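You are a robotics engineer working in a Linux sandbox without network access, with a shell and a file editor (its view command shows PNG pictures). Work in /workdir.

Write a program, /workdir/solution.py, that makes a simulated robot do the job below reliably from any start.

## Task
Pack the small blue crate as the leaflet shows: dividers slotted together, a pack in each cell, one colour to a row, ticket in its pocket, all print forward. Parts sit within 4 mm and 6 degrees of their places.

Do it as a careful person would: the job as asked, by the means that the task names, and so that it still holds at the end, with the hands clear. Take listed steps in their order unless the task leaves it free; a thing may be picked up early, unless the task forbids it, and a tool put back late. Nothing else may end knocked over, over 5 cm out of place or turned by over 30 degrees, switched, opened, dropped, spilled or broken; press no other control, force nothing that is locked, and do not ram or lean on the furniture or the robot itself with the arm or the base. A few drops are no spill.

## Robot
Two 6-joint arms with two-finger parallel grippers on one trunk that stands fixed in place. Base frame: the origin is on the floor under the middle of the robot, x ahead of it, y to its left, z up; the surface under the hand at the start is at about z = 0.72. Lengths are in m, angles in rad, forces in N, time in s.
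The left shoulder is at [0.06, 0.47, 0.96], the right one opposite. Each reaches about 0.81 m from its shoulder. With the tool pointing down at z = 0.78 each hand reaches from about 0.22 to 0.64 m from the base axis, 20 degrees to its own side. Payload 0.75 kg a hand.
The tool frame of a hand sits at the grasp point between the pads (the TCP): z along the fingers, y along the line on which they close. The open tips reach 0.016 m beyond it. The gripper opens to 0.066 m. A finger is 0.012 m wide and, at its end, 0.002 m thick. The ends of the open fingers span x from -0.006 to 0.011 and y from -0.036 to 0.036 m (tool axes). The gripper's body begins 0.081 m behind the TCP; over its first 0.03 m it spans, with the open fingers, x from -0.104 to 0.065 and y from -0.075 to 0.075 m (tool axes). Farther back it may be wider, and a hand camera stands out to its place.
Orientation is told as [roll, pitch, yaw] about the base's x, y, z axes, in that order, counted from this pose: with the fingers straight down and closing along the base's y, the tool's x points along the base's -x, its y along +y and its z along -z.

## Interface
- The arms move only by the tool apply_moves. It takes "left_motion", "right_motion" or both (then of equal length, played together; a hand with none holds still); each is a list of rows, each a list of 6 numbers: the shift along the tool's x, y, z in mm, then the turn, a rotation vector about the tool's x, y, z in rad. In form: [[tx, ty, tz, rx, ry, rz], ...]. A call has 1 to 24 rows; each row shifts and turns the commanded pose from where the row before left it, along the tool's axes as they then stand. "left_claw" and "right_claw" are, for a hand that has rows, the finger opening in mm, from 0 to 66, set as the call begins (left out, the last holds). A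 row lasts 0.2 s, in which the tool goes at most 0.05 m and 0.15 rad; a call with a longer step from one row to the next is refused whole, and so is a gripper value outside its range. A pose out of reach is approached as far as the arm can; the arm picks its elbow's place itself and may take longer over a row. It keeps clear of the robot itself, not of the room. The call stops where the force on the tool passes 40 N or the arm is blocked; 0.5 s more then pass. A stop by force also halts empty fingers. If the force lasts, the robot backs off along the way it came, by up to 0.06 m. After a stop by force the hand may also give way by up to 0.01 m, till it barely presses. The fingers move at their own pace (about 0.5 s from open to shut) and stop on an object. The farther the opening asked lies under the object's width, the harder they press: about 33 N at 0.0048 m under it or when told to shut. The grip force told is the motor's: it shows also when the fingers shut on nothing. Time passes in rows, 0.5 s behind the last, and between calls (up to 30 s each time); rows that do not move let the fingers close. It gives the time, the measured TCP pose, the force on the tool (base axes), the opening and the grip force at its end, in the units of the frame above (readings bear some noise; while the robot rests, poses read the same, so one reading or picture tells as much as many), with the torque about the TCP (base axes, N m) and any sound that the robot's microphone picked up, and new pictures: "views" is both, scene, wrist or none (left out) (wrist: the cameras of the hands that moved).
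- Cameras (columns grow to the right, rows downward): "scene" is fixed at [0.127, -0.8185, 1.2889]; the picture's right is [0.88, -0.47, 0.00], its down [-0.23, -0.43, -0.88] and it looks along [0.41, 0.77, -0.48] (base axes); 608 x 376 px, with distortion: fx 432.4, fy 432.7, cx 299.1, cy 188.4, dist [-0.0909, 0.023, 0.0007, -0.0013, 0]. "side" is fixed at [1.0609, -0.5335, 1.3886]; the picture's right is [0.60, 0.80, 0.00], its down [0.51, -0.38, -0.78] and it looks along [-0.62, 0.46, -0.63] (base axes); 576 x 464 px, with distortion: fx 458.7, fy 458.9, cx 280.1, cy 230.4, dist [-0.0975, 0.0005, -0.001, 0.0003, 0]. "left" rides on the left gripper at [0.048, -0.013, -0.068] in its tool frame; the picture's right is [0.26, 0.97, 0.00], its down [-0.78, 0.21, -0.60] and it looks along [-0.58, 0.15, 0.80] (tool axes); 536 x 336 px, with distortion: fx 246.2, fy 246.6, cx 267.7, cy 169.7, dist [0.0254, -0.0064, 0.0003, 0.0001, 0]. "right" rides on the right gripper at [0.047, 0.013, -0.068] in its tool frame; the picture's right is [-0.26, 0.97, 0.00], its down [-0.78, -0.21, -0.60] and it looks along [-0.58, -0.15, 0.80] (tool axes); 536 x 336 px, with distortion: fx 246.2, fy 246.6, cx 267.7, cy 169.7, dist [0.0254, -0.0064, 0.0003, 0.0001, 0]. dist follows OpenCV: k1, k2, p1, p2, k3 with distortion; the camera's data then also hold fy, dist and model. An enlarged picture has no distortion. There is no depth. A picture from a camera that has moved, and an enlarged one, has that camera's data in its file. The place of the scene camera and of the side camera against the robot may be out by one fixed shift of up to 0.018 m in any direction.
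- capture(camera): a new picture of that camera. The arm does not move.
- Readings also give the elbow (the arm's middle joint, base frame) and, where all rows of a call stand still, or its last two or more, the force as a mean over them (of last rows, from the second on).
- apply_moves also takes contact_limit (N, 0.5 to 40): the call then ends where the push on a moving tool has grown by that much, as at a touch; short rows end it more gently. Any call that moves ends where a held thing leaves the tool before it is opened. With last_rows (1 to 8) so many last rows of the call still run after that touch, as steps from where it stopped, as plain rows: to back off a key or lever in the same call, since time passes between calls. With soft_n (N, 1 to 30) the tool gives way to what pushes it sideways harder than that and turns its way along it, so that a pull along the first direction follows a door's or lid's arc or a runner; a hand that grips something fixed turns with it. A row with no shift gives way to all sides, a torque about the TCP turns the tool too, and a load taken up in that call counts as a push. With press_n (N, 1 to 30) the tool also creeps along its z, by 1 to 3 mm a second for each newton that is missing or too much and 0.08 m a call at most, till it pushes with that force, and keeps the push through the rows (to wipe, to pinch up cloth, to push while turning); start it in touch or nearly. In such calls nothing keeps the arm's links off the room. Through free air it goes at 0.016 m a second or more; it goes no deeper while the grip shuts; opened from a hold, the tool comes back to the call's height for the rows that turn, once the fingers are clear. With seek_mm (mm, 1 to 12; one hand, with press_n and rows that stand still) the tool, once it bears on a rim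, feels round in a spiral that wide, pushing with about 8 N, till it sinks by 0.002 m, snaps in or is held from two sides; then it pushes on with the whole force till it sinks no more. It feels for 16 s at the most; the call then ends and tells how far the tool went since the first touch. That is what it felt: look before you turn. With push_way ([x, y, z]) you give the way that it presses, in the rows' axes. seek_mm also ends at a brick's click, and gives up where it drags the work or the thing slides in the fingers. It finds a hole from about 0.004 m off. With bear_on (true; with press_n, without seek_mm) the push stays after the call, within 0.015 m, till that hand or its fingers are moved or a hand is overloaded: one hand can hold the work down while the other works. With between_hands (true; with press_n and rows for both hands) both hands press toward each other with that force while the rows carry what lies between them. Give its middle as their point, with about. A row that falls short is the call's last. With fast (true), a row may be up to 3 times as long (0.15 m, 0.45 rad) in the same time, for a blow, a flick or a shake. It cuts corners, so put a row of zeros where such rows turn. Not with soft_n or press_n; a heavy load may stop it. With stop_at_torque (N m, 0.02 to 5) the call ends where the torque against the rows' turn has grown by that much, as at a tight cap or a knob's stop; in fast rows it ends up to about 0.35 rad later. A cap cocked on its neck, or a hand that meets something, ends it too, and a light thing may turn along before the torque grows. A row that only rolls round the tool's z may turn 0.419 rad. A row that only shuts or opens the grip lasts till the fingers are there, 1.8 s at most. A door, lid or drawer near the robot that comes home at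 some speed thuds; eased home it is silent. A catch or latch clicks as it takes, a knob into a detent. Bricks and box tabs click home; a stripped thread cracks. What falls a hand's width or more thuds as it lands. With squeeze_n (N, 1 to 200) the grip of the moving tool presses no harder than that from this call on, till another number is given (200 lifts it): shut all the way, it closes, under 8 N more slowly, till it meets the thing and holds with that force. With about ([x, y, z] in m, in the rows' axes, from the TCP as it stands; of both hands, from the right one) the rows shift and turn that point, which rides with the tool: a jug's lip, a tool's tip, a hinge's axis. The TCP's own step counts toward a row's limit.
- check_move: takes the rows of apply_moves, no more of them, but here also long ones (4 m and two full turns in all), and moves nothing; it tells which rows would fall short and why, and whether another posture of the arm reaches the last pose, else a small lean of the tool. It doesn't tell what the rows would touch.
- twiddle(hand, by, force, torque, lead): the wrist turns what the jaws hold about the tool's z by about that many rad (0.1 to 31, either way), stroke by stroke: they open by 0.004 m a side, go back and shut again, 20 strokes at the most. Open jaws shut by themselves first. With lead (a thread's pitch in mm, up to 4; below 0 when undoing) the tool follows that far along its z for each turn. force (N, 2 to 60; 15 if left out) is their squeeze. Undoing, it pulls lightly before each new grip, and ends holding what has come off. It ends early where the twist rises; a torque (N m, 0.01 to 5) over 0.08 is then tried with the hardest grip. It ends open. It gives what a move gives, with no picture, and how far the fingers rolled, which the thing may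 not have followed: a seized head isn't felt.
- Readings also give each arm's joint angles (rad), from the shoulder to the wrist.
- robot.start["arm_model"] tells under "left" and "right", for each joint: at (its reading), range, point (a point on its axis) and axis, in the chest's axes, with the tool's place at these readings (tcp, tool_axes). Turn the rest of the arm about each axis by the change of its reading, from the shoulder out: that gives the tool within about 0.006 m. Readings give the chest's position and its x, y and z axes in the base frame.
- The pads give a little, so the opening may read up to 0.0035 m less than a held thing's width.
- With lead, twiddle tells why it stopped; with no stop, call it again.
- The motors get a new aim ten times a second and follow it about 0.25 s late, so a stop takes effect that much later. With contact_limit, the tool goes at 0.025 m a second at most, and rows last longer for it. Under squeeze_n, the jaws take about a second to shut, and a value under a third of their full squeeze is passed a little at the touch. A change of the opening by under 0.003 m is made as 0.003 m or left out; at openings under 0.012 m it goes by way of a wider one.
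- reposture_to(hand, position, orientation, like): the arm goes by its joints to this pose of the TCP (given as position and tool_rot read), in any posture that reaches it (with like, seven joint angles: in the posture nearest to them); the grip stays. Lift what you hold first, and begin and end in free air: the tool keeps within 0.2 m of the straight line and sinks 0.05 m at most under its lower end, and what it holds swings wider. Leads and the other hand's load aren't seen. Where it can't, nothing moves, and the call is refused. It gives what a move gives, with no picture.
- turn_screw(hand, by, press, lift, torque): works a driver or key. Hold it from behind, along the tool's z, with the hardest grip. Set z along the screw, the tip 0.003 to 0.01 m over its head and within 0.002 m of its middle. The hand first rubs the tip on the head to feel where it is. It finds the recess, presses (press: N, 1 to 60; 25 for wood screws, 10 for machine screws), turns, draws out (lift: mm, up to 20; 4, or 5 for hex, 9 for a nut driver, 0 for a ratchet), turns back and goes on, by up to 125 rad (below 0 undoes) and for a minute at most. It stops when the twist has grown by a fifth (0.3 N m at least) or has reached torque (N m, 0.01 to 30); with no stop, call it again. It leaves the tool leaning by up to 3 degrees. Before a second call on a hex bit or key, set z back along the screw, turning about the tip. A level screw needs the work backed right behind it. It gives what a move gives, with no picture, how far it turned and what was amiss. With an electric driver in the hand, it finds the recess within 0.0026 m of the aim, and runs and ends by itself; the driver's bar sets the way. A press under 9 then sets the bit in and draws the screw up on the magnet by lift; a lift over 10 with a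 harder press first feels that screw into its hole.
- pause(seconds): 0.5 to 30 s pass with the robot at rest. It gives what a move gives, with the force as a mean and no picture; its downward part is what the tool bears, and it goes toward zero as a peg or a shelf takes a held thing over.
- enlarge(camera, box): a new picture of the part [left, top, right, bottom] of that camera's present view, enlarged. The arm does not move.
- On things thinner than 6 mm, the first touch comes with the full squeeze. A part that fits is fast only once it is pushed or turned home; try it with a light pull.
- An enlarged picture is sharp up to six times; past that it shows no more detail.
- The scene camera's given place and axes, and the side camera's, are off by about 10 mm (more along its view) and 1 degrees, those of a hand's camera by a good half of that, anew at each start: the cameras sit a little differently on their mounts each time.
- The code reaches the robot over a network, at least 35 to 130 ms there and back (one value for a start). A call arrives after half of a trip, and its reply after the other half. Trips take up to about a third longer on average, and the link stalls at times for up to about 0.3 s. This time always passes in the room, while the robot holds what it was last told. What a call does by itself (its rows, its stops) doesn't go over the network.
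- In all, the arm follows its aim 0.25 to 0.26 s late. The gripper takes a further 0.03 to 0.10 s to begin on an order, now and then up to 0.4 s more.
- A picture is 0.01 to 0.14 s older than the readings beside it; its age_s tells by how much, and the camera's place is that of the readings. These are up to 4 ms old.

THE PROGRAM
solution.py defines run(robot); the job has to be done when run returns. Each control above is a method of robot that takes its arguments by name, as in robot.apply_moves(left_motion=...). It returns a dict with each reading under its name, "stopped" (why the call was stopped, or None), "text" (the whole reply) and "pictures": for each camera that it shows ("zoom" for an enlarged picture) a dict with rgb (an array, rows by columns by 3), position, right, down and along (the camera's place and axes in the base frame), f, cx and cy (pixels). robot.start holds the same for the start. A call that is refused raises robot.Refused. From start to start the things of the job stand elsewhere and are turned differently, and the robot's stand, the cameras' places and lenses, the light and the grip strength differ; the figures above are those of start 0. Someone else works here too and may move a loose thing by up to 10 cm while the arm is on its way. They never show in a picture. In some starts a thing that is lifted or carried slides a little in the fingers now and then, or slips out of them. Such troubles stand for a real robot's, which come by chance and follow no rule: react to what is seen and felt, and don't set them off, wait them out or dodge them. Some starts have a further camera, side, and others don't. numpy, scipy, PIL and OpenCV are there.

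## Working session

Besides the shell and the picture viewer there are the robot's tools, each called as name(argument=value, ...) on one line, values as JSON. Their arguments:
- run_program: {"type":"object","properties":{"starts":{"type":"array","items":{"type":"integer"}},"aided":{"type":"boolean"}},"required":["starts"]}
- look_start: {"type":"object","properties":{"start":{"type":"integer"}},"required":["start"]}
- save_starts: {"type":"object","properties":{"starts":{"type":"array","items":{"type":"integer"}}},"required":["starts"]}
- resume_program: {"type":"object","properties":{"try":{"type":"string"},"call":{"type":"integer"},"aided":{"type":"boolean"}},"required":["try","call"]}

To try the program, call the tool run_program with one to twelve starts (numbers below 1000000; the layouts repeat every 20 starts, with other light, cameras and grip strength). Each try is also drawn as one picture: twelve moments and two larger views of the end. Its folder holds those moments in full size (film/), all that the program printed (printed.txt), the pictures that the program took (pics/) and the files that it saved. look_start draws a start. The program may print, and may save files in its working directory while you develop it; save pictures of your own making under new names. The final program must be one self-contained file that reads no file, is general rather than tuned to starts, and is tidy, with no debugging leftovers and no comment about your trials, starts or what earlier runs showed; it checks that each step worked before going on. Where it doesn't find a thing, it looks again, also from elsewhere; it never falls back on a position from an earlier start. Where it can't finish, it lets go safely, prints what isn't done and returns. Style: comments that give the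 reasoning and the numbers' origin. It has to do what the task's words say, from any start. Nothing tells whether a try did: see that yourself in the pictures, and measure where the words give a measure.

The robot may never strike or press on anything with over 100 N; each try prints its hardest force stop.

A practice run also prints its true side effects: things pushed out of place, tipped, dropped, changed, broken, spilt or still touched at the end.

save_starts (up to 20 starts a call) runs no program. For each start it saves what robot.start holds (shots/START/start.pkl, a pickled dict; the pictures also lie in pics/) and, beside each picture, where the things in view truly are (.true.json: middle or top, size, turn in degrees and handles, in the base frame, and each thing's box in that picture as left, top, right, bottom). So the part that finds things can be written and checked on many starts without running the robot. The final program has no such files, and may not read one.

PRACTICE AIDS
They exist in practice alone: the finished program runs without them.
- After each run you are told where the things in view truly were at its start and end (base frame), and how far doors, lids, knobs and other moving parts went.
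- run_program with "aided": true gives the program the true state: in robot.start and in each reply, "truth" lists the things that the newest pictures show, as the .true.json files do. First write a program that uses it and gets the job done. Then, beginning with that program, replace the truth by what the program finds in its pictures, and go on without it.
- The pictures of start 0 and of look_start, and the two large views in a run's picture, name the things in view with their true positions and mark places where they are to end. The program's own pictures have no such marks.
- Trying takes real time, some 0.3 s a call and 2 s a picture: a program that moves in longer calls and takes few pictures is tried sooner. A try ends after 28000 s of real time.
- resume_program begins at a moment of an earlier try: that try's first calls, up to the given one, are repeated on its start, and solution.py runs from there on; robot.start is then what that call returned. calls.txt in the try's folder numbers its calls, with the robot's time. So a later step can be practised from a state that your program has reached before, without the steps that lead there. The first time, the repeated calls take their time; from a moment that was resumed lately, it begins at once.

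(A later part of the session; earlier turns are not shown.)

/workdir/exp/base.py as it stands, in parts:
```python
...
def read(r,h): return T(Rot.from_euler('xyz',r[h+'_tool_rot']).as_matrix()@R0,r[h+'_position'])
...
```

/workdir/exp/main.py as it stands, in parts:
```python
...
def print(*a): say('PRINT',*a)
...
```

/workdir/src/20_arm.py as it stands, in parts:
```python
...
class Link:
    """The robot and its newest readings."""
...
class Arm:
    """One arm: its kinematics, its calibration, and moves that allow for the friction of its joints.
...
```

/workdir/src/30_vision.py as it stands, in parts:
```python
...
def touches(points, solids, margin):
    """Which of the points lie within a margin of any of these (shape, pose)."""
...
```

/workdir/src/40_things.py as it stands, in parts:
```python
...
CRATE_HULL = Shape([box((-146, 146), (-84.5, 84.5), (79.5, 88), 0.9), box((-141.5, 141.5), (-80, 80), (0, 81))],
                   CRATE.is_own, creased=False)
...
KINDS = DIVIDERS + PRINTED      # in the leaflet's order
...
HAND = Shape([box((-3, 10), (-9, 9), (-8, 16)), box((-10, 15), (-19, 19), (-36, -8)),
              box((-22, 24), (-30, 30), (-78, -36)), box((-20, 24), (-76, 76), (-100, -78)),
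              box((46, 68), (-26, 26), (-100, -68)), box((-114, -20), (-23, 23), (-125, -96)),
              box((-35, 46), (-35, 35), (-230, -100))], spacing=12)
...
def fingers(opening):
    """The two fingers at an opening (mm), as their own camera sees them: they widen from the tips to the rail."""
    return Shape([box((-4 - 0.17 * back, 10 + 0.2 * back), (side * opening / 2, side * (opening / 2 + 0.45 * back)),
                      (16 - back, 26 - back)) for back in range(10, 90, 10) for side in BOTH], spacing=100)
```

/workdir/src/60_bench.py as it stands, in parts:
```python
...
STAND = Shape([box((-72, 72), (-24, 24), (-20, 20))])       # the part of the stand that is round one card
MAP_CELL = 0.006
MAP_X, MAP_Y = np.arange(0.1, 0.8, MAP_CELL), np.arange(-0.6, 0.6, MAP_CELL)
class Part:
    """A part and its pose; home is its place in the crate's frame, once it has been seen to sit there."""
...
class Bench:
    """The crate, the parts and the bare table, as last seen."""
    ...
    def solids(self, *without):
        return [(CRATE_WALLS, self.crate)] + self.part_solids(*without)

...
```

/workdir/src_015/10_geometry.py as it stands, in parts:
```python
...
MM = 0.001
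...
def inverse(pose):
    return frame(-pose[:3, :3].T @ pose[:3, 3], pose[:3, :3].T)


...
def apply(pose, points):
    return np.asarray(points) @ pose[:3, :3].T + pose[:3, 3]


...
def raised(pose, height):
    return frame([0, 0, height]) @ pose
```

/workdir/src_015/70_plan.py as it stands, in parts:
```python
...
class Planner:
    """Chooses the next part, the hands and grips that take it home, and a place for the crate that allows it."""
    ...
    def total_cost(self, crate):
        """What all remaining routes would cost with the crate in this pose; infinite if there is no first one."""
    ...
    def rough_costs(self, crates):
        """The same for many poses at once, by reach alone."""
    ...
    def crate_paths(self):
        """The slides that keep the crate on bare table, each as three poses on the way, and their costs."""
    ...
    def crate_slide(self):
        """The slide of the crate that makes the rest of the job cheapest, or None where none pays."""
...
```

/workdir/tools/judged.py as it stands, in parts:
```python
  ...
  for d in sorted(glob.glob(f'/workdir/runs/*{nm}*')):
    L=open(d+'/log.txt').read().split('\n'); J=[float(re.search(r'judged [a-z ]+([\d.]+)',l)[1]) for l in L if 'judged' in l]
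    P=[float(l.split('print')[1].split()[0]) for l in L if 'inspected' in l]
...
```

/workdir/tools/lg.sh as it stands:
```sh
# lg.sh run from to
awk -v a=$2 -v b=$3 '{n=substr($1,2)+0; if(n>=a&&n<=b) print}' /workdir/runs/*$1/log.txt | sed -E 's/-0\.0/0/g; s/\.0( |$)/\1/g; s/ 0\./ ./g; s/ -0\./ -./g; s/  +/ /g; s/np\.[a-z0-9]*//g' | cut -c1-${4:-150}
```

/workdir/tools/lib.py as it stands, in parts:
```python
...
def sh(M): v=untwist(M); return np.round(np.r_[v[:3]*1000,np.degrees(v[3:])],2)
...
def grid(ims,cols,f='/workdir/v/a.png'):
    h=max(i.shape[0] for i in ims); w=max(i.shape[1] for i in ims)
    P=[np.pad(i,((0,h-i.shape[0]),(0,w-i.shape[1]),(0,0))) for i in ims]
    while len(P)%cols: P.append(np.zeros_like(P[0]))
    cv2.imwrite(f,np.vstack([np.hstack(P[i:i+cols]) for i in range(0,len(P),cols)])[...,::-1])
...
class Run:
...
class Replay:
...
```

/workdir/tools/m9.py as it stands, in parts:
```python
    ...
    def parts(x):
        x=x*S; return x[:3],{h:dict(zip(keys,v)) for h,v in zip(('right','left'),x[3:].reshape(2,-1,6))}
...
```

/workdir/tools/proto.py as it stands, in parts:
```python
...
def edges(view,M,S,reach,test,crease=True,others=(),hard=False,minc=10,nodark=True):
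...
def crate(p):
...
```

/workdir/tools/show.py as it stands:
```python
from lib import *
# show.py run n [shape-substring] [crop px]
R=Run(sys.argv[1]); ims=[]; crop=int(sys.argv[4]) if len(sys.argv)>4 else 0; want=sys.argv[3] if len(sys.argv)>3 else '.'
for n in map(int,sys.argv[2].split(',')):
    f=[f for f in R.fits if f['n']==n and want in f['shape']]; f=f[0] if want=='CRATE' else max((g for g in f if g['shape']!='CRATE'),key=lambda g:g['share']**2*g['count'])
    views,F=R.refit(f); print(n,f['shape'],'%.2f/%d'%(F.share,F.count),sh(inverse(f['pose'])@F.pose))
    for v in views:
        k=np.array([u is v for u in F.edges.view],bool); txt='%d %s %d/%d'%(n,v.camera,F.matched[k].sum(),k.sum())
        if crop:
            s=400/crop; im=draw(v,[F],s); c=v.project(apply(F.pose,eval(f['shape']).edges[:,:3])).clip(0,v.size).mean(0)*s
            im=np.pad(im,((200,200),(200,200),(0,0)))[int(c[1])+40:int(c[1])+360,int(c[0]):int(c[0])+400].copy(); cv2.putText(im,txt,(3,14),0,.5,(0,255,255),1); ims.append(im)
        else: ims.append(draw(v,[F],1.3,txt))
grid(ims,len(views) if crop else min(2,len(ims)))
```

run_program(starts=[183,185,186,187,189,192])

```text
start 183: the program ran to its end; ended at 1647 s after 817 calls; force stops 0; side effects: none; picture: runs/018_start183/film.png
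truly, at the start (base frame, m): small crate middle [0.553, 0.045, 0.764], turned -83.0 degrees; long divider middle [0.526, -0.178, 0.765], turned 5.0 degrees; short divider middle [0.532, -0.258, 0.765], turned 5.0 degrees; long divider middle [0.529, -0.218, 0.765], turned 5.0 degrees; short divider middle [0.536, -0.297, 0.765], turned 5.0 degrees; order ticket middle [0.539, -0.338, 0.766], turned 5.0 degrees; garlic pack middle [0.481, 0.4, 0.794], turned -73.0 degrees; garlic pack middle [0.588, 0.323, 0.794], turned -72.0 degrees; garlic pack middle [0.373, 0.477, 0.794], turned -75.0 degrees; salted pack middle [0.521, 0.526, 0.794], turned -69.0 degrees; salted pack middle [0.44, 0.274, 0.794], turned -70.0 degrees; salted pack middle [0.447, 0.502, 0.794], turned -72.0 degrees; chilli pack middle [0.407, 0.376, 0.794], turned -69.0 degrees; chilli pack middle [0.514, 0.299, 0.794], turned -75.0 degrees; chilli pack middle [0.555, 0.425, 0.794], turned -70.0 degrees; flavour tray middle [0.481, 0.4, 0.727], turned -72.0 degrees
truly, at the end (base frame, m): small crate middle [0.434, -0.012, 0.764], turned -82.0 degrees; long divider middle [0.464, -0.008, 0.761], turned 98.0 degrees; short divider middle [0.432, 0.035, 0.761], turned 8.0 degrees; long divider middle [0.413, -0.015, 0.761], turned 98.0 degrees; short divider middle [0.444, -0.056, 0.761], turned 8.0 degrees; order ticket middle [0.353, -0.024, 0.796], turned -82.0 degrees; garlic pack middle [0.5, -0.094, 0.794], turned -82.0 degrees; garlic pack middle [0.489, -0.006, 0.794], turned -83.0 degrees; garlic pack middle [0.476, 0.086, 0.794], turned -83.0 degrees; salted pack middle [0.451, -0.104, 0.794], turned -82.0 degrees; salted pack middle [0.439, -0.012, 0.794], turned -82.0 degrees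; salted pack middle [0.426, 0.079, 0.794], turned -82.0 degrees; chilli pack middle [0.388, -0.019, 0.794], turned -83.0 degrees; chilli pack middle [0.375, 0.072, 0.794], turned -82.0 degrees; chilli pack middle [0.4, -0.11, 0.794], turned -82.0 degrees; flavour tray middle [0.481, 0.4, 0.727], turned -72.0 degrees
truly, parts that move: bench scale tare button slides from 0 (shut) to 2 (open) mm: -0 at the start, -0 to -0 on the way, -0 at the end
[103] PRINT Setback: the crate has been moved.
[128] PRINT Setback: no hand can take a long divider to its place.
[817] PRINT The crate is packed.

start 185: the program ran to its end; ended at 1566 s after 787 calls; force stops 0; side effects: none; picture: runs/018_start185/film.png
truly, at the start (base frame, m): small crate middle [0.471, -0.201, 0.764], turned 4.0 degrees; long divider middle [0.512, -0.365, 0.765], turned -8.0 degrees; short divider middle [0.5, -0.444, 0.765], turned -8.0 degrees; long divider middle [0.506, -0.405, 0.765], turned -8.0 degrees; short divider middle [0.494, -0.484, 0.765], turned -8.0 degrees; order ticket middle [0.489, -0.524, 0.766], turned -8.0 degrees; garlic pack middle [0.438, 0.184, 0.794], turned -82.0 degrees; garlic pack middle [0.533, 0.092, 0.794], turned -80.0 degrees; garlic pack middle [0.342, 0.276, 0.794], turned -83.0 degrees; salted pack middle [0.496, 0.303, 0.794], turned -77.0 degrees; salted pack middle [0.379, 0.066, 0.794], turned -79.0 degrees; salted pack middle [0.419, 0.29, 0.794], turned -80.0 degrees; chilli pack middle [0.361, 0.171, 0.794], turned -77.0 degrees; chilli pack middle [0.456, 0.079, 0.794], turned -83.0 degrees; chilli pack middle [0.514, 0.198, 0.794], turned -79.0 degrees; flavour tray middle [0.438, 0.184, 0.727], turned -80.0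 degrees
truly, at the end (base frame, m): small crate middle [0.473, -0.201, 0.764], turned 4.0 degrees; long divider middle [0.474, -0.221, 0.761], turned -176.0 degrees; short divider middle [0.519, -0.193, 0.761], turned -86.0 degrees; long divider middle [0.471, -0.17, 0.761], turned -176.0 degrees; short divider middle [0.427, -0.198, 0.761], turned -86.0 degrees; order ticket middle [0.477, -0.282, 0.796], turned 4.0 degrees; garlic pack middle [0.561, -0.139, 0.794], turned 3.0 degrees; garlic pack middle [0.377, -0.152, 0.794], turned 3.0 degrees; garlic pack middle [0.468, -0.145, 0.794], turned 4.0 degrees; salted pack middle [0.381, -0.204, 0.794], turned 4.0 degrees; salted pack middle [0.565, -0.19, 0.794], turned 4.0 degrees; salted pack middle [0.473, -0.197, 0.794], turned 4.0 degrees; chilli pack middle [0.57, -0.24, 0.794], turned 4.0 degrees; chilli pack middle [0.384, -0.252, 0.794], turned 4.0 degrees; chilli pack middle [0.475, -0.246, 0.794], turned 4.0 degrees; stiff open pouch middle [0.575, 0.71, 0.815], turned -95.0 degrees
[787] PRINT The crate is packed.

start 186: the program ran to its end; ended at 1214 s after 633 calls; force stops 0; side effects: none; picture: runs/018_start186/film.png
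truly, at the start (base frame, m): small crate middle [0.413, -0.009, 0.764], turned -86.0 degrees; long divider middle [0.375, -0.233, 0.765], turned 7.0 degrees; short divider middle [0.385, -0.313, 0.765], turned 7.0 degrees; long divider middle [0.38, -0.273, 0.765], turned 7.0 degrees; short divider middle [0.389, -0.352, 0.765], turned 7.0 degrees; order ticket middle [0.395, -0.393, 0.766], turned 7.0 degrees; garlic pack middle [0.344, 0.326, 0.794], turned -85.0 degrees; garlic pack middle [0.434, 0.229, 0.794], turned -83.0 degrees; garlic pack middle [0.254, 0.423, 0.794], turned -86.0 degrees; salted pack middle [0.409, 0.441, 0.794], turned -80.0 degrees; salted pack middle [0.279, 0.211, 0.794], turned -82.0 degrees; salted pack middle [0.332, 0.432, 0.794], turned -83.0 degrees; chilli pack middle [0.267, 0.317, 0.794], turned -80.0 degrees; chilli pack middle [0.356, 0.22, 0.794], turned -86.0 degrees; chilli pack middle [0.421, 0.335, 0.794], turned -82.0 degrees; flavour tray middle [0.344, 0.326, 0.727], turned -83.0 degrees
truly, at the end (base frame, m): small crate middle [0.413, -0.01, 0.764], turned -86.0 degrees; long divider middle [0.393, -0.011, 0.761], turned -86.0 degrees; short divider middle [0.422, -0.055, 0.761], turned 4.0 degrees; long divider middle [0.443, -0.007, 0.761], turned -86.0 degrees; short divider middle [0.415, 0.036, 0.761], turned -176.0 degrees; order ticket middle [0.331, -0.013, 0.796], turned -86.0 degrees; garlic pack middle [0.463, 0.089, 0.794], turned -85.0 degrees; garlic pack middle [0.469, -0.006, 0.794], turned -86.0 degrees; garlic pack middle [0.474, -0.099, 0.794], turned -86.0 degrees; salted pack middle [0.422, -0.1, 0.794], turned -86.0 degrees; salted pack middle [0.412, 0.08, 0.794], turned -86.0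 degrees; salted pack middle [0.417, -0.01, 0.794], turned -86.0 degrees; chilli pack middle [0.366, -0.012, 0.794], turned -86.0 degrees; chilli pack middle [0.361, 0.078, 0.794], turned -86.0 degrees; chilli pack middle [0.373, -0.105, 0.794], turned -86.0 degrees; flavour tray middle [0.344, 0.326, 0.727], turned -83.0 degrees
truly, parts that move: bench scale tare button slides from 0 (shut) to 2 (open) mm: -0 at the start, -0 to -0 on the way, -0 at the end
[633] PRINT The crate is packed.

start 187: the program ran to its end; ended at 1623 s after 838 calls; force stops 0; side effects: none; picture: runs/018_start187/film.png
truly, at the start (base frame, m): small crate middle [0.414, -0.116, 0.764], turned 18.0 degrees; long divider middle [0.434, -0.322, 0.765], turned 6.0 degrees; short divider middle [0.443, -0.402, 0.765], turned 6.0 degrees; long divider middle [0.439, -0.362, 0.765], turned 6.0 degrees; short divider middle [0.448, -0.441, 0.765], turned 6.0 degrees; order ticket middle [0.452, -0.482, 0.766], turned 6.0 degrees; garlic pack middle [0.392, 0.239, 0.794], turned -84.0 degrees; garlic pack middle [0.483, 0.144, 0.794], turned -82.0 degrees; garlic pack middle [0.3, 0.335, 0.794], turned -85.0 degrees; salted pack middle [0.455, 0.356, 0.794], turned -79.0 degrees; salted pack middle [0.328, 0.123, 0.794], turned -81.0 degrees; salted pack middle [0.377, 0.345, 0.794], turned -82.0 degrees; chilli pack middle [0.314, 0.229, 0.794], turned -79.0 degrees; chilli pack middle [0.406, 0.133, 0.794], turned -85.0 degrees; chilli pack middle [0.469, 0.25, 0.794], turned -81.0 degrees; flavour tray middle [0.392, 0.239, 0.727], turned -82.0 degrees
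truly, at the end (base frame, m): small crate middle [0.416, -0.116, 0.764], turned 18.0 degrees; long divider middle [0.422, -0.135, 0.761], turned 19.0 degrees; short divider middle [0.458, -0.097, 0.761], turned -72.0 degrees; long divider middle [0.406, -0.087, 0.761], turned 18.0 degrees; short divider middle [0.371, -0.125, 0.761], turned 108.0 degrees; order ticket middle [0.442, -0.193, 0.796], turned 18.0 degrees; garlic pack middle [0.485, -0.033, 0.794], turned 18.0 degrees; garlic pack middle [0.398, -0.063, 0.794], turned 18.0 degrees; garlic pack middle [0.311, -0.093, 0.794], turned 18.0 degrees; salted pack middle [0.326, -0.142, 0.794], turned 18.0 degrees; salted pack middle [0.501, -0.082, 0.794], turned 18.0 degrees; salted pack middle [0.413, -0.113, 0.794], turned 18.0 degrees; chilli pack middle [0.517, -0.127, 0.794], turned 18.0 degrees; chilli pack middle [0.431, -0.159, 0.794], turned 18.0 degrees; chilli pack middle [0.342, -0.188, 0.794], turned 18.0 degrees; bench scale power button middle [0.524, 0.558, 0.747], slid to -0.0 (shut 0.0, open 0.002)
truly, parts that move: bench scale power button slides from 0 (shut) to 2 (open) mm: -0 at the start, -0 to -0 on the way, -0 at the end; bench scale tare button slides from 0 (shut) to 2 (open) mm: -0 at the start, -0 to -0 on the way, -0 at the end
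[838] PRINT The crate is packed.

start 189: the program ran to its end; ended at 1440 s after 695 calls; force stops 0; side effects: none; picture: runs/018_start189/film.png
truly, at the start (base frame, m): small crate middle [0.381, -0.146, 0.764], turned 166.0 degrees; long divider middle [0.374, -0.327, 0.765], turned 5.0 degrees; short divider middle [0.381, -0.406, 0.765], turned 5.0 degrees; long divider middle [0.378, -0.366, 0.765], turned 5.0 degrees; short divider middle [0.385, -0.446, 0.765], turned 5.0 degrees; order ticket middle [0.389, -0.487, 0.766], turned 5.0 degrees; garlic pack middle [0.344, 0.226, 0.794], turned -85.0 degrees; garlic pack middle [0.434, 0.129, 0.794], turned -83.0 degrees; garlic pack middle [0.254, 0.323, 0.794], turned -86.0 degrees; salted pack middle [0.409, 0.341, 0.794], turned -80.0 degrees; salted pack middle [0.279, 0.111, 0.794], turned -82.0 degrees; salted pack middle [0.332, 0.332, 0.794], turned -83.0 degrees; chilli pack middle [0.267, 0.217, 0.794], turned -80.0 degrees; chilli pack middle [0.356, 0.12, 0.794], turned -86.0 degrees; chilli pack middle [0.421, 0.235, 0.794], turned -82.0 degrees; flavour tray middle [0.344, 0.226, 0.727], turned -83.0 degrees
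truly, at the end (base frame, m): small crate middle [0.382, -0.146, 0.764], turned 166.0 degrees; long divider middle [0.387, -0.125, 0.761], turned 166.0 degrees; short divider middle [0.336, -0.139, 0.761], turned -104.0 degrees; long divider middle [0.374, -0.175, 0.761], turned 166.0 degrees; short divider middle [0.426, -0.161, 0.761], turned -104.0 degrees; order ticket middle [0.402, -0.066, 0.796], turned 166.0 degrees; garlic pack middle [0.457, -0.222, 0.794], turned 166.0 degrees; garlic pack middle [0.37, -0.2, 0.794], turned 166.0 degrees; garlic pack middle [0.28, -0.177, 0.794], turned 166.0 degrees; salted pack middle [0.291, -0.128, 0.794], turned 166.0 degrees; salted pack middle [0.469, -0.173, 0.794], turned 166.0 degrees; salted pack middle [0.382, -0.149, 0.794], turned 166.0 degrees; chilli pack middle [0.394, -0.1, 0.794], turned 166.0 degrees; chilli pack middle [0.483, -0.125, 0.794], turned 166.0 degrees; chilli pack middle [0.304, -0.077, 0.794], turned 166.0 degrees; stiff open pouch middle [0.475, 0.76, 0.815], turned -95.0 degrees
truly, parts that move: bench scale power button slides from 0 (shut) to 2 (open) mm: -0 at the start, -0 to -0 on the way, -0 at the end; bench scale tare button slides from 0 (shut) to 2 (open) mm: -0 at the start, -0 to -0 on the way, -0 at the end
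[695] PRINT The crate is packed.

start 192: the program ran to its end; ended at 597 s after 279 calls; force stops 8, the hardest at 42 N; side effects: short card is still touched; long card is still touched; picture: runs/018_start192/film.png
truly, at the start (base frame, m): small crate middle [0.348, -0.026, 0.764], turned -174.0 degrees; long divider middle [0.365, -0.272, 0.765], turned 10.0 degrees; short divider middle [0.378, -0.351, 0.765], turned 10.0 degrees; long divider middle [0.371, -0.312, 0.765], turned 10.0 degrees; short divider middle [0.384, -0.39, 0.765], turned 10.0 degrees; order ticket middle [0.391, -0.431, 0.766], turned 10.0 degrees; garlic pack middle [0.336, 0.302, 0.794], turned -76.0 degrees; garlic pack middle [0.439, 0.22, 0.794], turned -74.0 degrees; garlic pack middle [0.232, 0.384, 0.794], turned -77.0 degrees; salted pack middle [0.382, 0.426, 0.794], turned -71.0 degrees; salted pack middle [0.289, 0.178, 0.794], turned -73.0 degrees; salted pack middle [0.307, 0.405, 0.794], turned -74.0 degrees; chilli pack middle [0.26, 0.281, 0.794], turned -71.0 degrees; chilli pack middle [0.364, 0.199, 0.794], turned -77.0 degrees; chilli pack middle [0.411, 0.323, 0.794], turned -73.0 degrees; flavour tray middle [0.336, 0.302, 0.727], turned -74.0 degrees
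truly, at the end (base frame, m): small crate middle [0.408, -0.34, 0.824], turned -80.0 degrees; long divider middle [0.436, -0.337, 0.815], turned -81.0 degrees; short divider middle [0.404, -0.296, 0.809], turned 6.0 degrees; long divider middle [0.386, -0.343, 0.826], turned -80.0 degrees; short divider middle [0.418, -0.383, 0.831], turned 8.0 degrees; order ticket middle [0.397, -0.437, 0.766], turned 9.0 degrees; garlic pack middle [0.336, 0.302, 0.794], turned -76.0 degrees; garlic pack middle [0.439, 0.22, 0.794], turned -74.0 degrees; garlic pack middle [0.232, 0.384, 0.794], turned -77.0 degrees; salted pack middle [0.382, 0.426, 0.794], turned -71.0 degrees; salted pack middle [0.289, 0.178, 0.794], turned -73.0 degrees; salted pack middle [0.307, 0.405, 0.794], turned -74.0 degrees; chilli pack middle [0.26, 0.281, 0.794], turned -71.0 degrees; chilli pack middle [0.364, 0.199, 0.794], turned -77.0 degrees; chilli pack middle [0.411, 0.323, 0.794], turned -73.0 degrees; divider stand middle [0.377, -0.353, 0.734], turned -81.0 degrees
truly, parts that move: bench scale tare button slides from 0 (shut) to 2 (open) mm: -0 at the start, -0 to -0 on the way, -0 at the end
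[249] TROUBLE the crate is not where it was
[253] PRINT Setback: the crate is not where it was.
[257] STOPPED stopped in row 7 (right hand): the force on the tool passed its limit at 40 N (the readings are from after the stop)
[257] PRINT Setback: the right arm was stopped: stopped in row 7 (right hand): the force on the tool passed its limit at 40 N (the
[261] STOPPED stopped in row 5 (right hand): the force on the tool passed its limit at 40 N (the readings are from after the stop)
[261] PRINT Setback: the right arm was stopped: stopped in row 5 (right hand): the force on the tool passed its limit at 40 N (the
[264] STOPPED stopped in row 13 (right hand): the force on the tool passed its limit at 40 N (the readings are from after the stop
[264] PRINT Setback: the right arm was stopped: stopped in row 13 (right hand): the force on the tool passed its limit at 40 N (th
[268] STOPPED stopped in row 5 (right hand): the force on the tool passed its limit at 42 N (the readings are from after the stop)
[268] PRINT Setback: the right arm was stopped: stopped in row 5 (right hand): the force on the tool passed its limit at 42 N (the
[271] STOPPED stopped in row 14 (right hand): the force on the tool passed its limit at 40 N (the readings are from after the stop
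[271] PRINT Setback: the right arm was stopped: stopped in row 14 (right hand): the force on the tool passed its limit at 40 N (th
[273] STOPPED stopped in row 13 (right hand): the force on the tool passed its limit at 40 N (the readings are from after the stop
[273] PRINT Setback: the right arm was stopped: stopped in row 13 (right hand): the force on the tool passed its limit at 40 N (th
[276] STOPPED stopped in row 14 (right hand): the force on the tool passed its limit at 40 N (the readings are from after the stop
[276] PRINT Setback: the right arm was stopped: stopped in row 14 (right hand): the force on the tool passed its limit at 40 N (th
[279] STOPPED stopped in row 14 (right hand): the force on the tool passed its limit at 40 N (the readings are from after the stop
[279] PRINT The hands may not be clear: the right arm was stopped: stopped in row 14 (right hand): the force on the tool passed it
[279] PRINT Not done. Not in place: 1 x short divider, 3 x green pack, 3 x yellow pack, 3 x red pack, 1 x ticket.
```

```bash
cd /workdir/tools; sh lg.sh 018_start192 150 260 170 | grep -v LOST; echo; sh lg.sh 018_start183 60 150 170 | grep -v -E "LOST|print"
```

```text
[150] stage 4 -.5 .7 .2 .1 .2 0 | grip -.3 0 -3.6 0 -.5 0 .74 .62/280 .74/231 .70/603 room .51
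[153] stage 5 -.2 0 2.3 .3 0 .1 | grip -.4 0 -3.2 0 -.3 0 .75 .66/174 .83/102 .76/931 room .43
[158] stands -.1 -.1 .3 -.3 -.1 -.1 .75 .51/255
[159] judged long divider .10 [-0.4 .2 .3 . -.1 .1]
[172] inspected .70 .52/521 print 1.00
[172] judged long divider .20 [-0.7 . .8 -. -. -. ]
[172] inspected .70 .45/517 print 1.00
[172] judged long divider .25 [-0.5 .5 .9 . -.1 .1]
[172] short divider right from 374.6 -354.3 730.1 0 .1 9.2 to -46 0 6 0 0 90 grip 2.1 0 61.8 0 -168 0
[177] stands 0 -1.4 0 0 0 0 .89 .13/51
[183] aloft grip -.7 0 -1.1 0 0 0 .70 .42/149 .76/512 .77/922
[186] stage 0 .3 -1.4 -2.9 -.3 -.1 .2 | grip -.4 0 -1.3 0 -.2 0 .67 .27/140 .79/437 .76/904 room .50
[189] stage 1 .3 .9 -1.7 .2 -.1 0 | grip -.3 0 -1.6 0 -.2 0 .70 .34/141 .81/394 .76/898 room .49
[192] stage 2 .5 -.4 -1 -.1 -.1 -.2 | grip -.4 0 -1.2 0 -.2 0 .67 .23/113 .84/358 .75/893 room .47
[195] stage 3 -.2 -.5 .5 -.2 -.3 .3 | grip -.8 0 -1 0 .1 0 .67 .20/95 .83/285 .77/913 room .45
[198] stage 4 0 .1 2.2 -.3 -.1 -.1 | grip -.9 0 -1 0 .6 0 .88 .76/56 .82/81 .76/856 room .37
[203] stands -.7 -.5 -.3 .3 .1 -.2 .76 .25/103
[204] judged short divider .12 [-0.5 -.4 -.3 -. -.1 -.3]
[204] short divider right from 380.8 -394.2 728.9 0 -.2 9.2 to 46 0 6 0 0 90 grip 0 0 62 0 180 0
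[207] stands 20.9 -.8 .2 0 .1 .1 .62 .25/45
[214] aloft grip -20.9 0 .7 0 -.3 0 .74 .51/161 .72/412 .75/879
[217] stage 0 1.4 .3 .3 .4 -.1 .2 | grip -20.3 0 .4 0 -.3 0 .77 .58/164 .85/387 .78/860 room .65
[221] stage 0 .4 -.8 -1.3 -.1 -.1 0 | grip -20 0 .3 0 -.4 0 .75 .54/157 .83/365 .77/861 room .65
[224] stage 1 -.7 .5 .7 .2 -.2 0 | grip -20.4 0 .5 0 -.3 0 .69 .31/141 .85/328 .76/854 room .63
[231] stage 2 -.2 .5 .2 .1 .1 -.3 | grip -20 0 .5 0 -.3 0 .87 .59/160 .82/281 .77/877 room .62
[234] stage 3 -.7 .2 .6 0 .3 -.2 | grip -20.2 0 .9 0 -.3 0 .69 .21/106 .84/234 .77/878 room .60
[243] stage 4 -1.5 1.1 13.4 .2 -.2 0 | grip -20.5 0 .6 0 .9 0 .81 .40/73 .86/113 .75/832 room .50
[249] TROUBLE the crate is not where it was
[253] PRINT Setback: the crate is not where it was.
[257] STOPPED stopped in row 7 (right hand): the force on the tool passed its limit at 40 N (the readings are from after the stop); the commanded pose is now the measured
[257] PRINT Setback: the right arm was stopped: stopped in row 7 (right hand): the force on the tool passed its limit at 40 N (the readings are from after the stop); the 

[82] shift left 562 44.7 720 0 0 -83.3 -> 442 -3.3 720 0 0 -83.3 -75 -80.5 82 0 180 0
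[98] now 445.7 1.8 720 0 0 -82.5
[98] shift left 445.7 1.8 720 0 0 -82.5 -> 445.7 -10.2 720 0 0 -82.5 -142 0 82 127.3 -127.3 0
[103] PRINT Setback: the crate has been moved.
[128] PRINT Setback: no hand can take a long divider to its place.
```

```bash
cd /workdir/tools; cat x4.py; python x4.py 018_start192 right 231 250; python show.py 018_start192 207,234,243 . 
```

```text
from lib import *
R=Run(sys.argv[1]); h=sys.argv[2]; n0,n1=int(sys.argv[3]),int(sys.argv[4])
L=Link(Replay(R)); a=Arm(L,h); a.errors=R.D['states'][0]['arms'][h][0]
print('lead_errors',[S['arms'][h][1]*1000 for S in R.D['states'] if S['n']<=n0][-1], 'crank',a.crank)
cmd=a.command; lastq=None
for n,name,k,r in R.calls:
    L.readings.update(r)
    if h+'_motion' not in k: continue
    C=[]
    for row in k[h+'_motion']: cmd=cmd@twist(np.r_[np.array(row[:3])*MM,row[3:]]); C.append(cmd)
    if r['stopped']: cmd=a.read_pose()
    q=a.angles()
    if n0<=n<=n1:
        qf=a.backward(C[-1]); qc=a.backward(C[-2]) if len(C)>1 else qf
        print(n,len(C),'q',q[[1,2,4]].round(2),'cmd-q0',((qc-lastq)*1000).round().astype(int),'moved',((q-lastq)*1000).round().astype(int),'cmd-q',((qc-q)*1000).round().astype(int),'rest-q',((qf-q)*1000).round().astype(int)[1:3],(a.tool()[:3,3]*1000).round(1))
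    lastq=q
lead_errors [[ 3.62 -0.96  1.22 -1.25  0.52  3.3 ]
 [ 0.59 -3.51 -1.35 -1.79 -1.72  2.02]] crank 0.19592692631514264
232 11 q [0.57 1.48 1.07] cmd-q0 [  1  40  17   7 -49  -4] moved [ -1  20  15   4 -37  -3] cmd-q [  2  19   2   2 -12  -1] rest-q [-1 -3] [303.1 -58.8 837.8]
235 23 q [0.64 1.51 0.97] cmd-q0 [   5  112   32   -7 -135    0] moved [   3   63   30   -9 -104    4] cmd-q [  2  49   2   2 -31  -4] rest-q [28 -2] [304.  -57.9 799.8]
236 7 q [0.64 1.51 0.97] cmd-q0 [ -3  57  -9  13 -32  -7] moved [-3  1 -1  8 -4 -9] cmd-q [  0  56  -8   5 -27   2] rest-q [35 -3] [304.5 -57.1 799.4]
237 7 q [0.64 1.51 0.97] cmd-q0 [  4  58  -9  -4 -22  10] moved [ 0  1 -1  0 -1  0] cmd-q [  5  57  -8  -4 -21  10] rest-q [36 -3] [304.6 -57.1 798.9]
238 7 q [0.64 1.51 0.97] cmd-q0 [  5  58  -2  -4 -20  11] moved [ 2  1 -1 -5  0  6] cmd-q [  3  57   0   1 -20   4] rest-q [35  0] [304.7 -56.7 798.8]
239 7 q [0.64 1.51 0.96] cmd-q0 [ -2  57   7  11 -20  -3] moved [-1 -1  3  2 -4 -4] cmd-q [ -1  58   4   8 -16   1] rest-q [36  0] [304.7 -56.8 798.7]
240 7 q [0.64 1.51 0.96] cmd-q0 [  1  58   7   9 -17   7] moved [0 0 0 0 0 1] cmd-q [  1  58   7   9 -17   6] rest-q [36  3] [304.6 -56.7 798.7]
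241 7 q [0.64 1.51 0.96] cmd-q0 [  1  59  10  10 -17   3] moved [-1 -1  2  1 -3  0] cmd-q [  1  60   8   8 -14   3] rest-q [36  3] [304.5 -56.8 798.6]
244 19 q [0.58 1.51 1.04] cmd-q0 [ -4 -93 -19  12  85  -3] moved [ -1 -56  -4   8  84  -5] cmd-q [ -3 -36 -15   4   0   2] rest-q [-13 -10] [299.9 -62.5 826.3]
245 7 q [0.58 1.5  1.04] cmd-q0 [ -4 -42 -20  -6  -1   8] moved [ 0 -6 -6 -1  0  8] cmd-q [ -4 -36 -14  -5  -1   0] rest-q [-12  -9] [301.5 -60.2 830.4]
246 6 q [0.57 1.5  1.04] cmd-q0 [ -5 -38 -16  -6  -9  -9] moved [ 0 -4  0 -2  0 -7] cmd-q [ -5 -33 -16  -4  -9  -2] rest-q [ -9 -10] [302.  -59.8 832.4]
247 6 q [0.57 1.5  1.04] cmd-q0 [ -6 -34 -18  -4  -9  -1] moved [-2 -2 -2  1 -1 -1] cmd-q [ -4 -32 -16  -5  -7   0] rest-q [-7 -9] [303.3 -58.9 834. ]
207 SHORT.shape 0.95/54 [ 1.52  0.11  0.43  0.04 -0.14  0.05]
234 SHORT.shape 0.69/106 [-0.27 -0.34  0.37  0.04  0.07 -0.14]
243 SHORT.shape 0.81/73 [ 1.04 -0.95 -0.68 -0.32 -1.22 -0.18]
```

View /workdir/v/a.png

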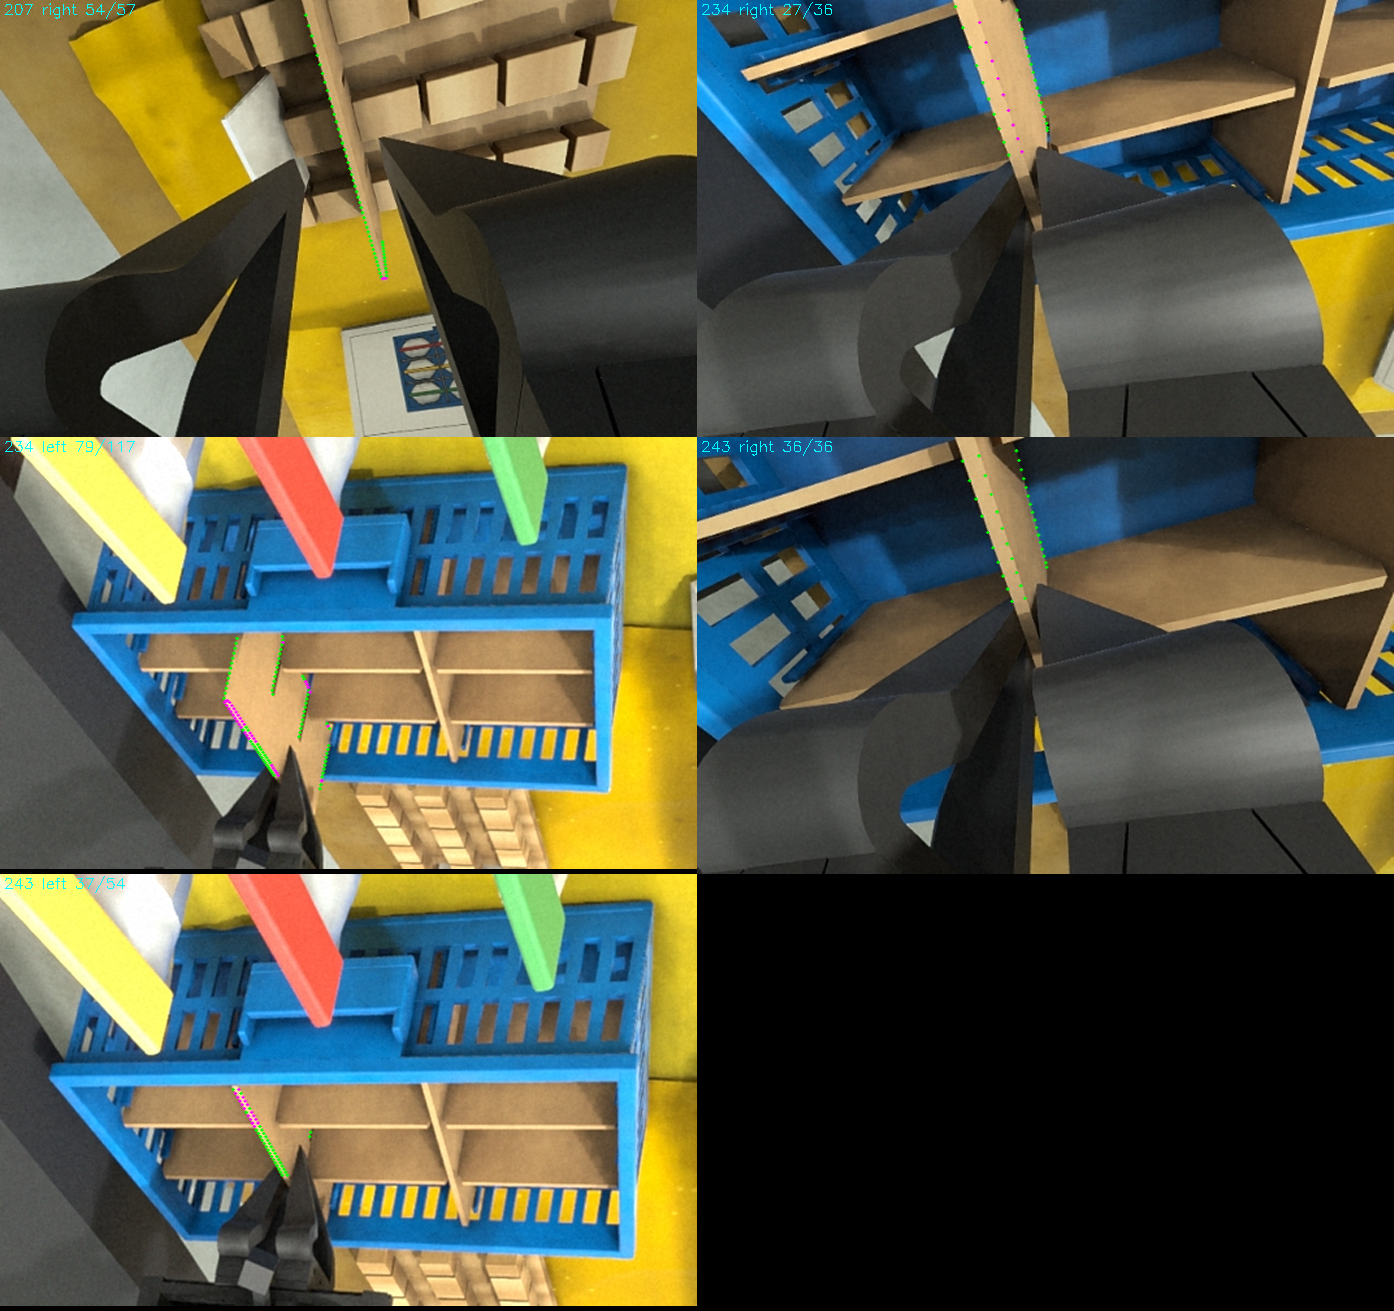

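```bash
cd /workdir/tools; sh lg.sh 018_start183 95 200 170 | grep -v -E "print" | uniq | head -20; python - <<'EOF'
from lib import *
R=Run('018_start183')
for S in R.D['states'][:6]: print(S['n'],sh(S['crate']),[sh(p)[[0,1,2,5]] for k,p,h in S['parts'] if k==0])
for f in R.fits:
    if 96<=f['n']<=103: print(f['n'],f['views'][0][:2],f['shape'],f['reaches'],'%.2f/%d'%(f['share'],f['count']),sh(f['out']))
EOF
```

```text
[98] now 445.7 1.8 720 0 0 -82.5
[98] shift left 445.7 1.8 720 0 0 -82.5 -> 445.7 -10.2 720 0 0 -82.5 -142 0 82 127.3 -127.3 0
[103] CRATE LOST .09/96 .14/33
[103] CRATE LOST .15/205 .05/31
[103] PRINT Setback: the crate has been moved.
[128] PRINT Setback: no hand can take a long divider to its place.
[153] shift left 544.5 13 720 0 0 -83.7 -> 460.5 1 720 0 0 -75.7 -78.1 -80.5 81.5 0 162 0
[168] now 467.5 4.8 720 0 0 -75.2
[168] shift right 467.5 4.8 720 0 0 -75.2 -> 443.5 -7.2 720 0 0 -83.2 75 -80.5 82 0 180 0
[184] now 442 -5.9 720 0 0 -82.1
[184] long divider right from 528.8 -179.2 729.9 0 -.3 5 to 0 25.5 6 0 0 180 grip -4.1 0 57.1 0 156 0
[189] stands 0 -.7 .4 0 .3 -.1 .85 .16/60
[196] aloft grip 1.9 0 -1.1 0 0 0 .82 .21/248 .74/317 .81/988
[199] stage 0 -.8 -1.1 .2 -.1 .3 -.3 | grip 2.2 0 -2.3 0 0 0 .83 .27/242 .76/316 .83/993 room .29
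82 [562.01  44.72 720.     0.     0.   -83.29] [array([ 534.03, -219.23,  729.39,    5.08]), array([ 529.55, -179.37,  729.36,    5.05])]
98 [445.67   1.8  720.     0.     0.   -82.48] [array([ 534.03, -219.23,  729.39,    5.08]), array([ 529.55, -179.37,  729.36,    5.05])]
128 [544.72  13.37 720.     0.     0.   -83.69] [array([ 531.71, -219.44,  727.29,    5.01]), array([ 528.97, -179.19,  730.11,    5.04])]
153 [544.53  13.05 720.     0.     0.   -83.72] [array([ 531.6 , -219.9 ,  726.49,    5.02]), array([ 528.85, -179.2 ,  729.93,    5.03])]
168 [467.46   4.8  720.     0.     0.   -75.21] [array([ 531.6 , -219.9 ,  726.49,    5.02]), array([ 528.85, -179.2 ,  729.93,    5.03])]
184 [441.95  -5.94 720.     0.     0.   -82.05] [array([ 531.6 , -219.9 ,  726.49,    5.02]), array([ 528.85, -179.2 ,  729.93,    5.03])]
98 ((97, 'right'), 'right') CRATE (7, 3, 2) 0.64/513 [446.3    2.02 718.85   0.09  -0.06 -82.52]
98 ((98, 'left'), 'left') CRATE (7, 3, 2) 0.72/592 [445.12   1.62 719.15   0.21   0.13 -82.45]
103 ((102, 'right'), 'right') CRATE (7, 3, 2) 0.09/96 [443.24   0.1  716.25   0.11   0.21 -82.71]
103 ((103, 'left'), 'left') CRATE (7, 3, 2) 0.14/33 [445.61   1.29 719.82  -0.02  -0.   -82.63]
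103 ((0, 'right'), 'right') CRATE_HULL (40, 25, 14, 8) 0.76/151 [558.62  60.88 702.91  -4.     1.62  93.88]
103 ((102, 'right'), 'right') CRATE (5, 3, 2) 0.35/486 [558.64  60.   702.78  -4.58   1.91  93.51]
103 ((0, 'right'), 'right') CRATE_HULL (40, 25, 14, 8) 0.76/152 [558.76  61.24 702.68  -3.99   1.57  93.86]
103 ((102, 'right'), 'right') CRATE (5, 3, 2) 0.34/481 [558.82  60.37 702.59  -4.61   1.85  93.5 ]
103 ((0, 'right'), 'right') CRATE_HULL (40, 25, 14, 8) 0.24/50 [613.19  -3.65 726.82   1.38   1.55   6.37]
103 ((102, 'right'), 'right') CRATE (5, 3, 2) 0.14/204 [615.02  -5.21 725.73   1.08   1.37   6.35]
103 ((102, 'right'), 'right') CRATE (7, 3, 2) 0.15/205 [560.24  57.64 717.99   0.22   0.   -86.4 ]
103 ((103, 'left'), 'left') CRATE (7, 3, 2) 0.05/31 [557.92  60.02 719.6    0.07  -0.08 -86.51]
103 ((0, 'left'), 'left') CRATE_HULL (40, 25, 14, 8) 0.49/62 [602.63  79.59 720.83  -1.48  -0.25   6.32]
103 ((103, 'left'), 'left') CRATE (5, 3, 2) 0.45/292 [599.02  81.82 723.22   0.52  -0.38   6.44]
103 ((0, 'left'), 'left') CRATE_HULL (40, 25, 14, 8) 0.72/70 [548.99  12.4  720.64  -1.01   0.51  96.58]
103 ((103, 'left'), 'left') CRATE (5, 3, 2) 0.73/369 [545.33  13.49 720.14   0.07  -0.1   96.31]
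103 ((102, 'right'), 'right') CRATE (7, 3, 2) 0.51/578 [545.85  14.03 720.2    0.23  -0.08 -83.66]
103 ((103, 'left'), 'left') CRATE (7, 3, 2) 0.79/361 [545.23  13.52 720.1    0.08   0.13 -83.7 ]
```

```bash
cd /workdir/tools; cat >> lib.py <<'EOF'
def planner_of(R,S):
    L=Link(Replay(R)); arms={h:Arm(L,h) for h in('right','left')}
    for h,a in arms.items(): a.errors=S['arms'][h][0]
    B=Bench(None); B.crate=S['crate']; B.bare=S['bare']; B.stands=[(STAND,p) for p in S['stands']]
    for k,p,h in S['parts']:
        P=Part(KINDS[k],p); P.home=None if h is None else KINDS[k].homes[h]; B.parts.append(P)
    return Planner(B,arms)
def map_pic(B,extra=()):
    im=cv2.resize(np.dstack([B.bare*np.uint8(200)]*3),None,fx=4,fy=4,interpolation=cv2.INTER_NEAREST)
    for (s,p),c in [(x,(255,0,0)) for x in B.solids()]+[((CRATE_HULL,x),(0,160,0)) for x in extra]:
        P=apply(p,s.corners[[0,2,6,4]]); cv2.polylines(im,[((P[:,1::-1]-[MAP_Y[0],MAP_X[0]])/MAP_CELL*4+2).astype(np.int32)],True,c,1)
    return im[::-1,::-1].copy()
EOF
python - <<'EOF'
from lib import *
R=Run('018_start183'); ims=[]
for S in [R.D['states'][i] for i in (0,1,2,3)]:
    P=planner_of(R,S); paths,costs=P.crate_paths(); rough=costs+P.rough_costs(paths[:,-1]); l=P.crate_slide()
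    print(S['n'],len(paths),'rough min %.0f'%rough.min(),'now %.0f'%P.total_cost(P.bench.crate),l and sh(P.bench.crate@l.place))
    ims.append(map_pic(P.bench,[P.bench.crate@l.place] if l else []))
grid(ims,2)
EOF
```

```text
82 729 rough min 53 now inf [442.01  -3.28 720.     0.     0.   -83.29]
98 219 rough min 46 now 64 [445.67 -10.2  720.     0.     0.   -82.48]
128 32 rough min 125 now inf None
153 159 rough min 54 now inf [460.53   1.05 720.     0.     0.   -75.72]
```

View /workdir/v/a.png

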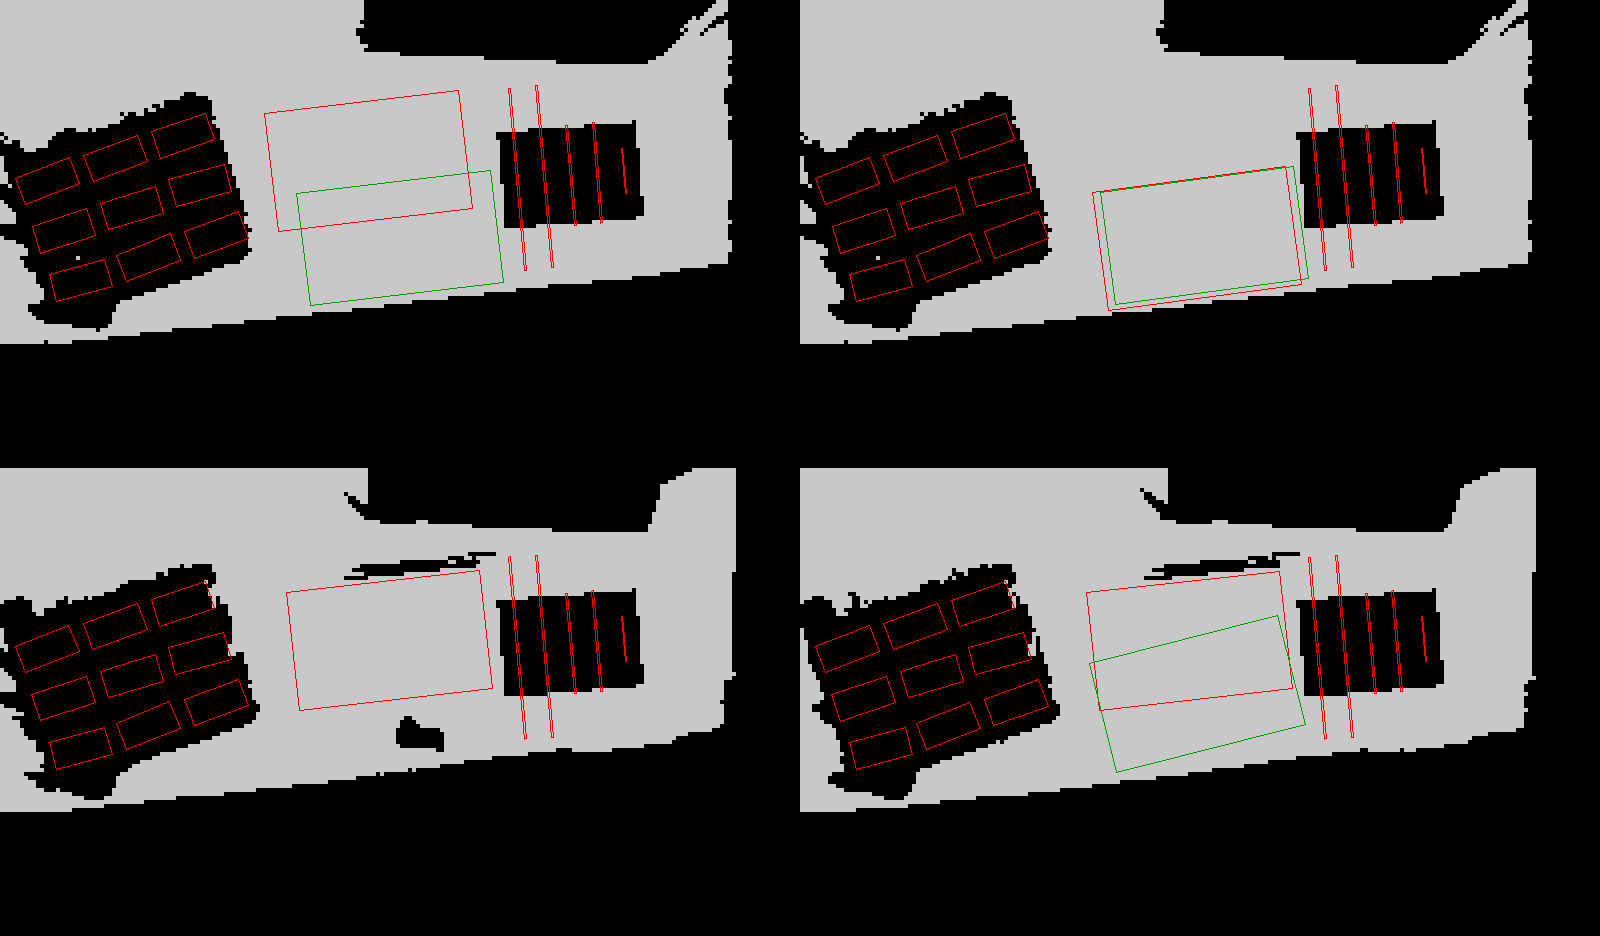

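```bash
cd /workdir/tools; cat > y7.py <<'EOF'
from lib import *
for d in sorted(glob.glob('/workdir/runs/01[578]_*')):
    R=Run(d.split('/')[-1]); L=open(d+'/log.txt').read().split('\n'); L=[l for l in L if 'LOST' not in l]
    ns=[int(a[1:a.index(']')]) for a,b in zip(L,L[1:]) if 'stage' in a and ('stands' in b or 'TROUBLE' in b)]; out=[]
    for n in ns:
        f=[f for f in R.fits if f['n']==n and 'pinched' in f['shape']][-1]; key,cam=f['views'][0][:2]; tool=f['views'][0][2]@inverse(R.D['views'][key][1])@R.D['views'][key][2][cam]
        pts=[apply(p,eval(nm.split('.')[0]).shape.edges[:,:3]) for nm,p in f['others'] if '.' in nm]
        if not pts: continue
        pts=np.concatenate(pts); r=[]
        for shp in (HAND,fingers(3)):
            h=0
            while touches(pts,[(shp,raised(tool,h*MM))],0).any(): h+=1
            r.append(h)
        if max(r): out.append('%d%s%s'%(n,f['shape'][0],r))
    print(R.start,' '.join(out),end=' | ')
EOF
python y7.py
```

```text
Traceback (most recent call last):
  File "/workdir/tools/y7.py", line 6, in <module>
    f=[f for f in R.fits if f['n']==n and 'pinched' in f['shape']][-1]; key,cam=f['views'][0][:2]; tool=f['views'][0][2]@inverse(R.D['views'][key][1])@R.D['views'][key][2][cam]
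      ~~~~~~~~~~~~~~~~~~~~~~~~~~~~~~~~~~~~~~~~~~~~~~~~~~~~~~~~~~~~^^^^
IndexError: list index out of range
```

```bash
cd /workdir/tools; sed -i "s/if f\['n'\]==n and 'pinched' in f\['shape'\]\]/if f['n']==n and '.' in f['shape']]/" y7.py; python y7.py
```

```text
141  | 142  | 143 310S[0, 2] 651Y[3, 7] | 145  | 146  | 147  | 149  | 150  | 152  | 153  | 160  | 161  | 162  | 164  | 168 705R[9, 8] | 171 451G[5, 7] | 174  | 175  | 176  | 177  | 178  | 179 781T[0, 2] | 183 581Y[3, 6] | 185  | 186 442Y[6, 7] | 187  | 189  | 192 243S[0, 5] | 
```

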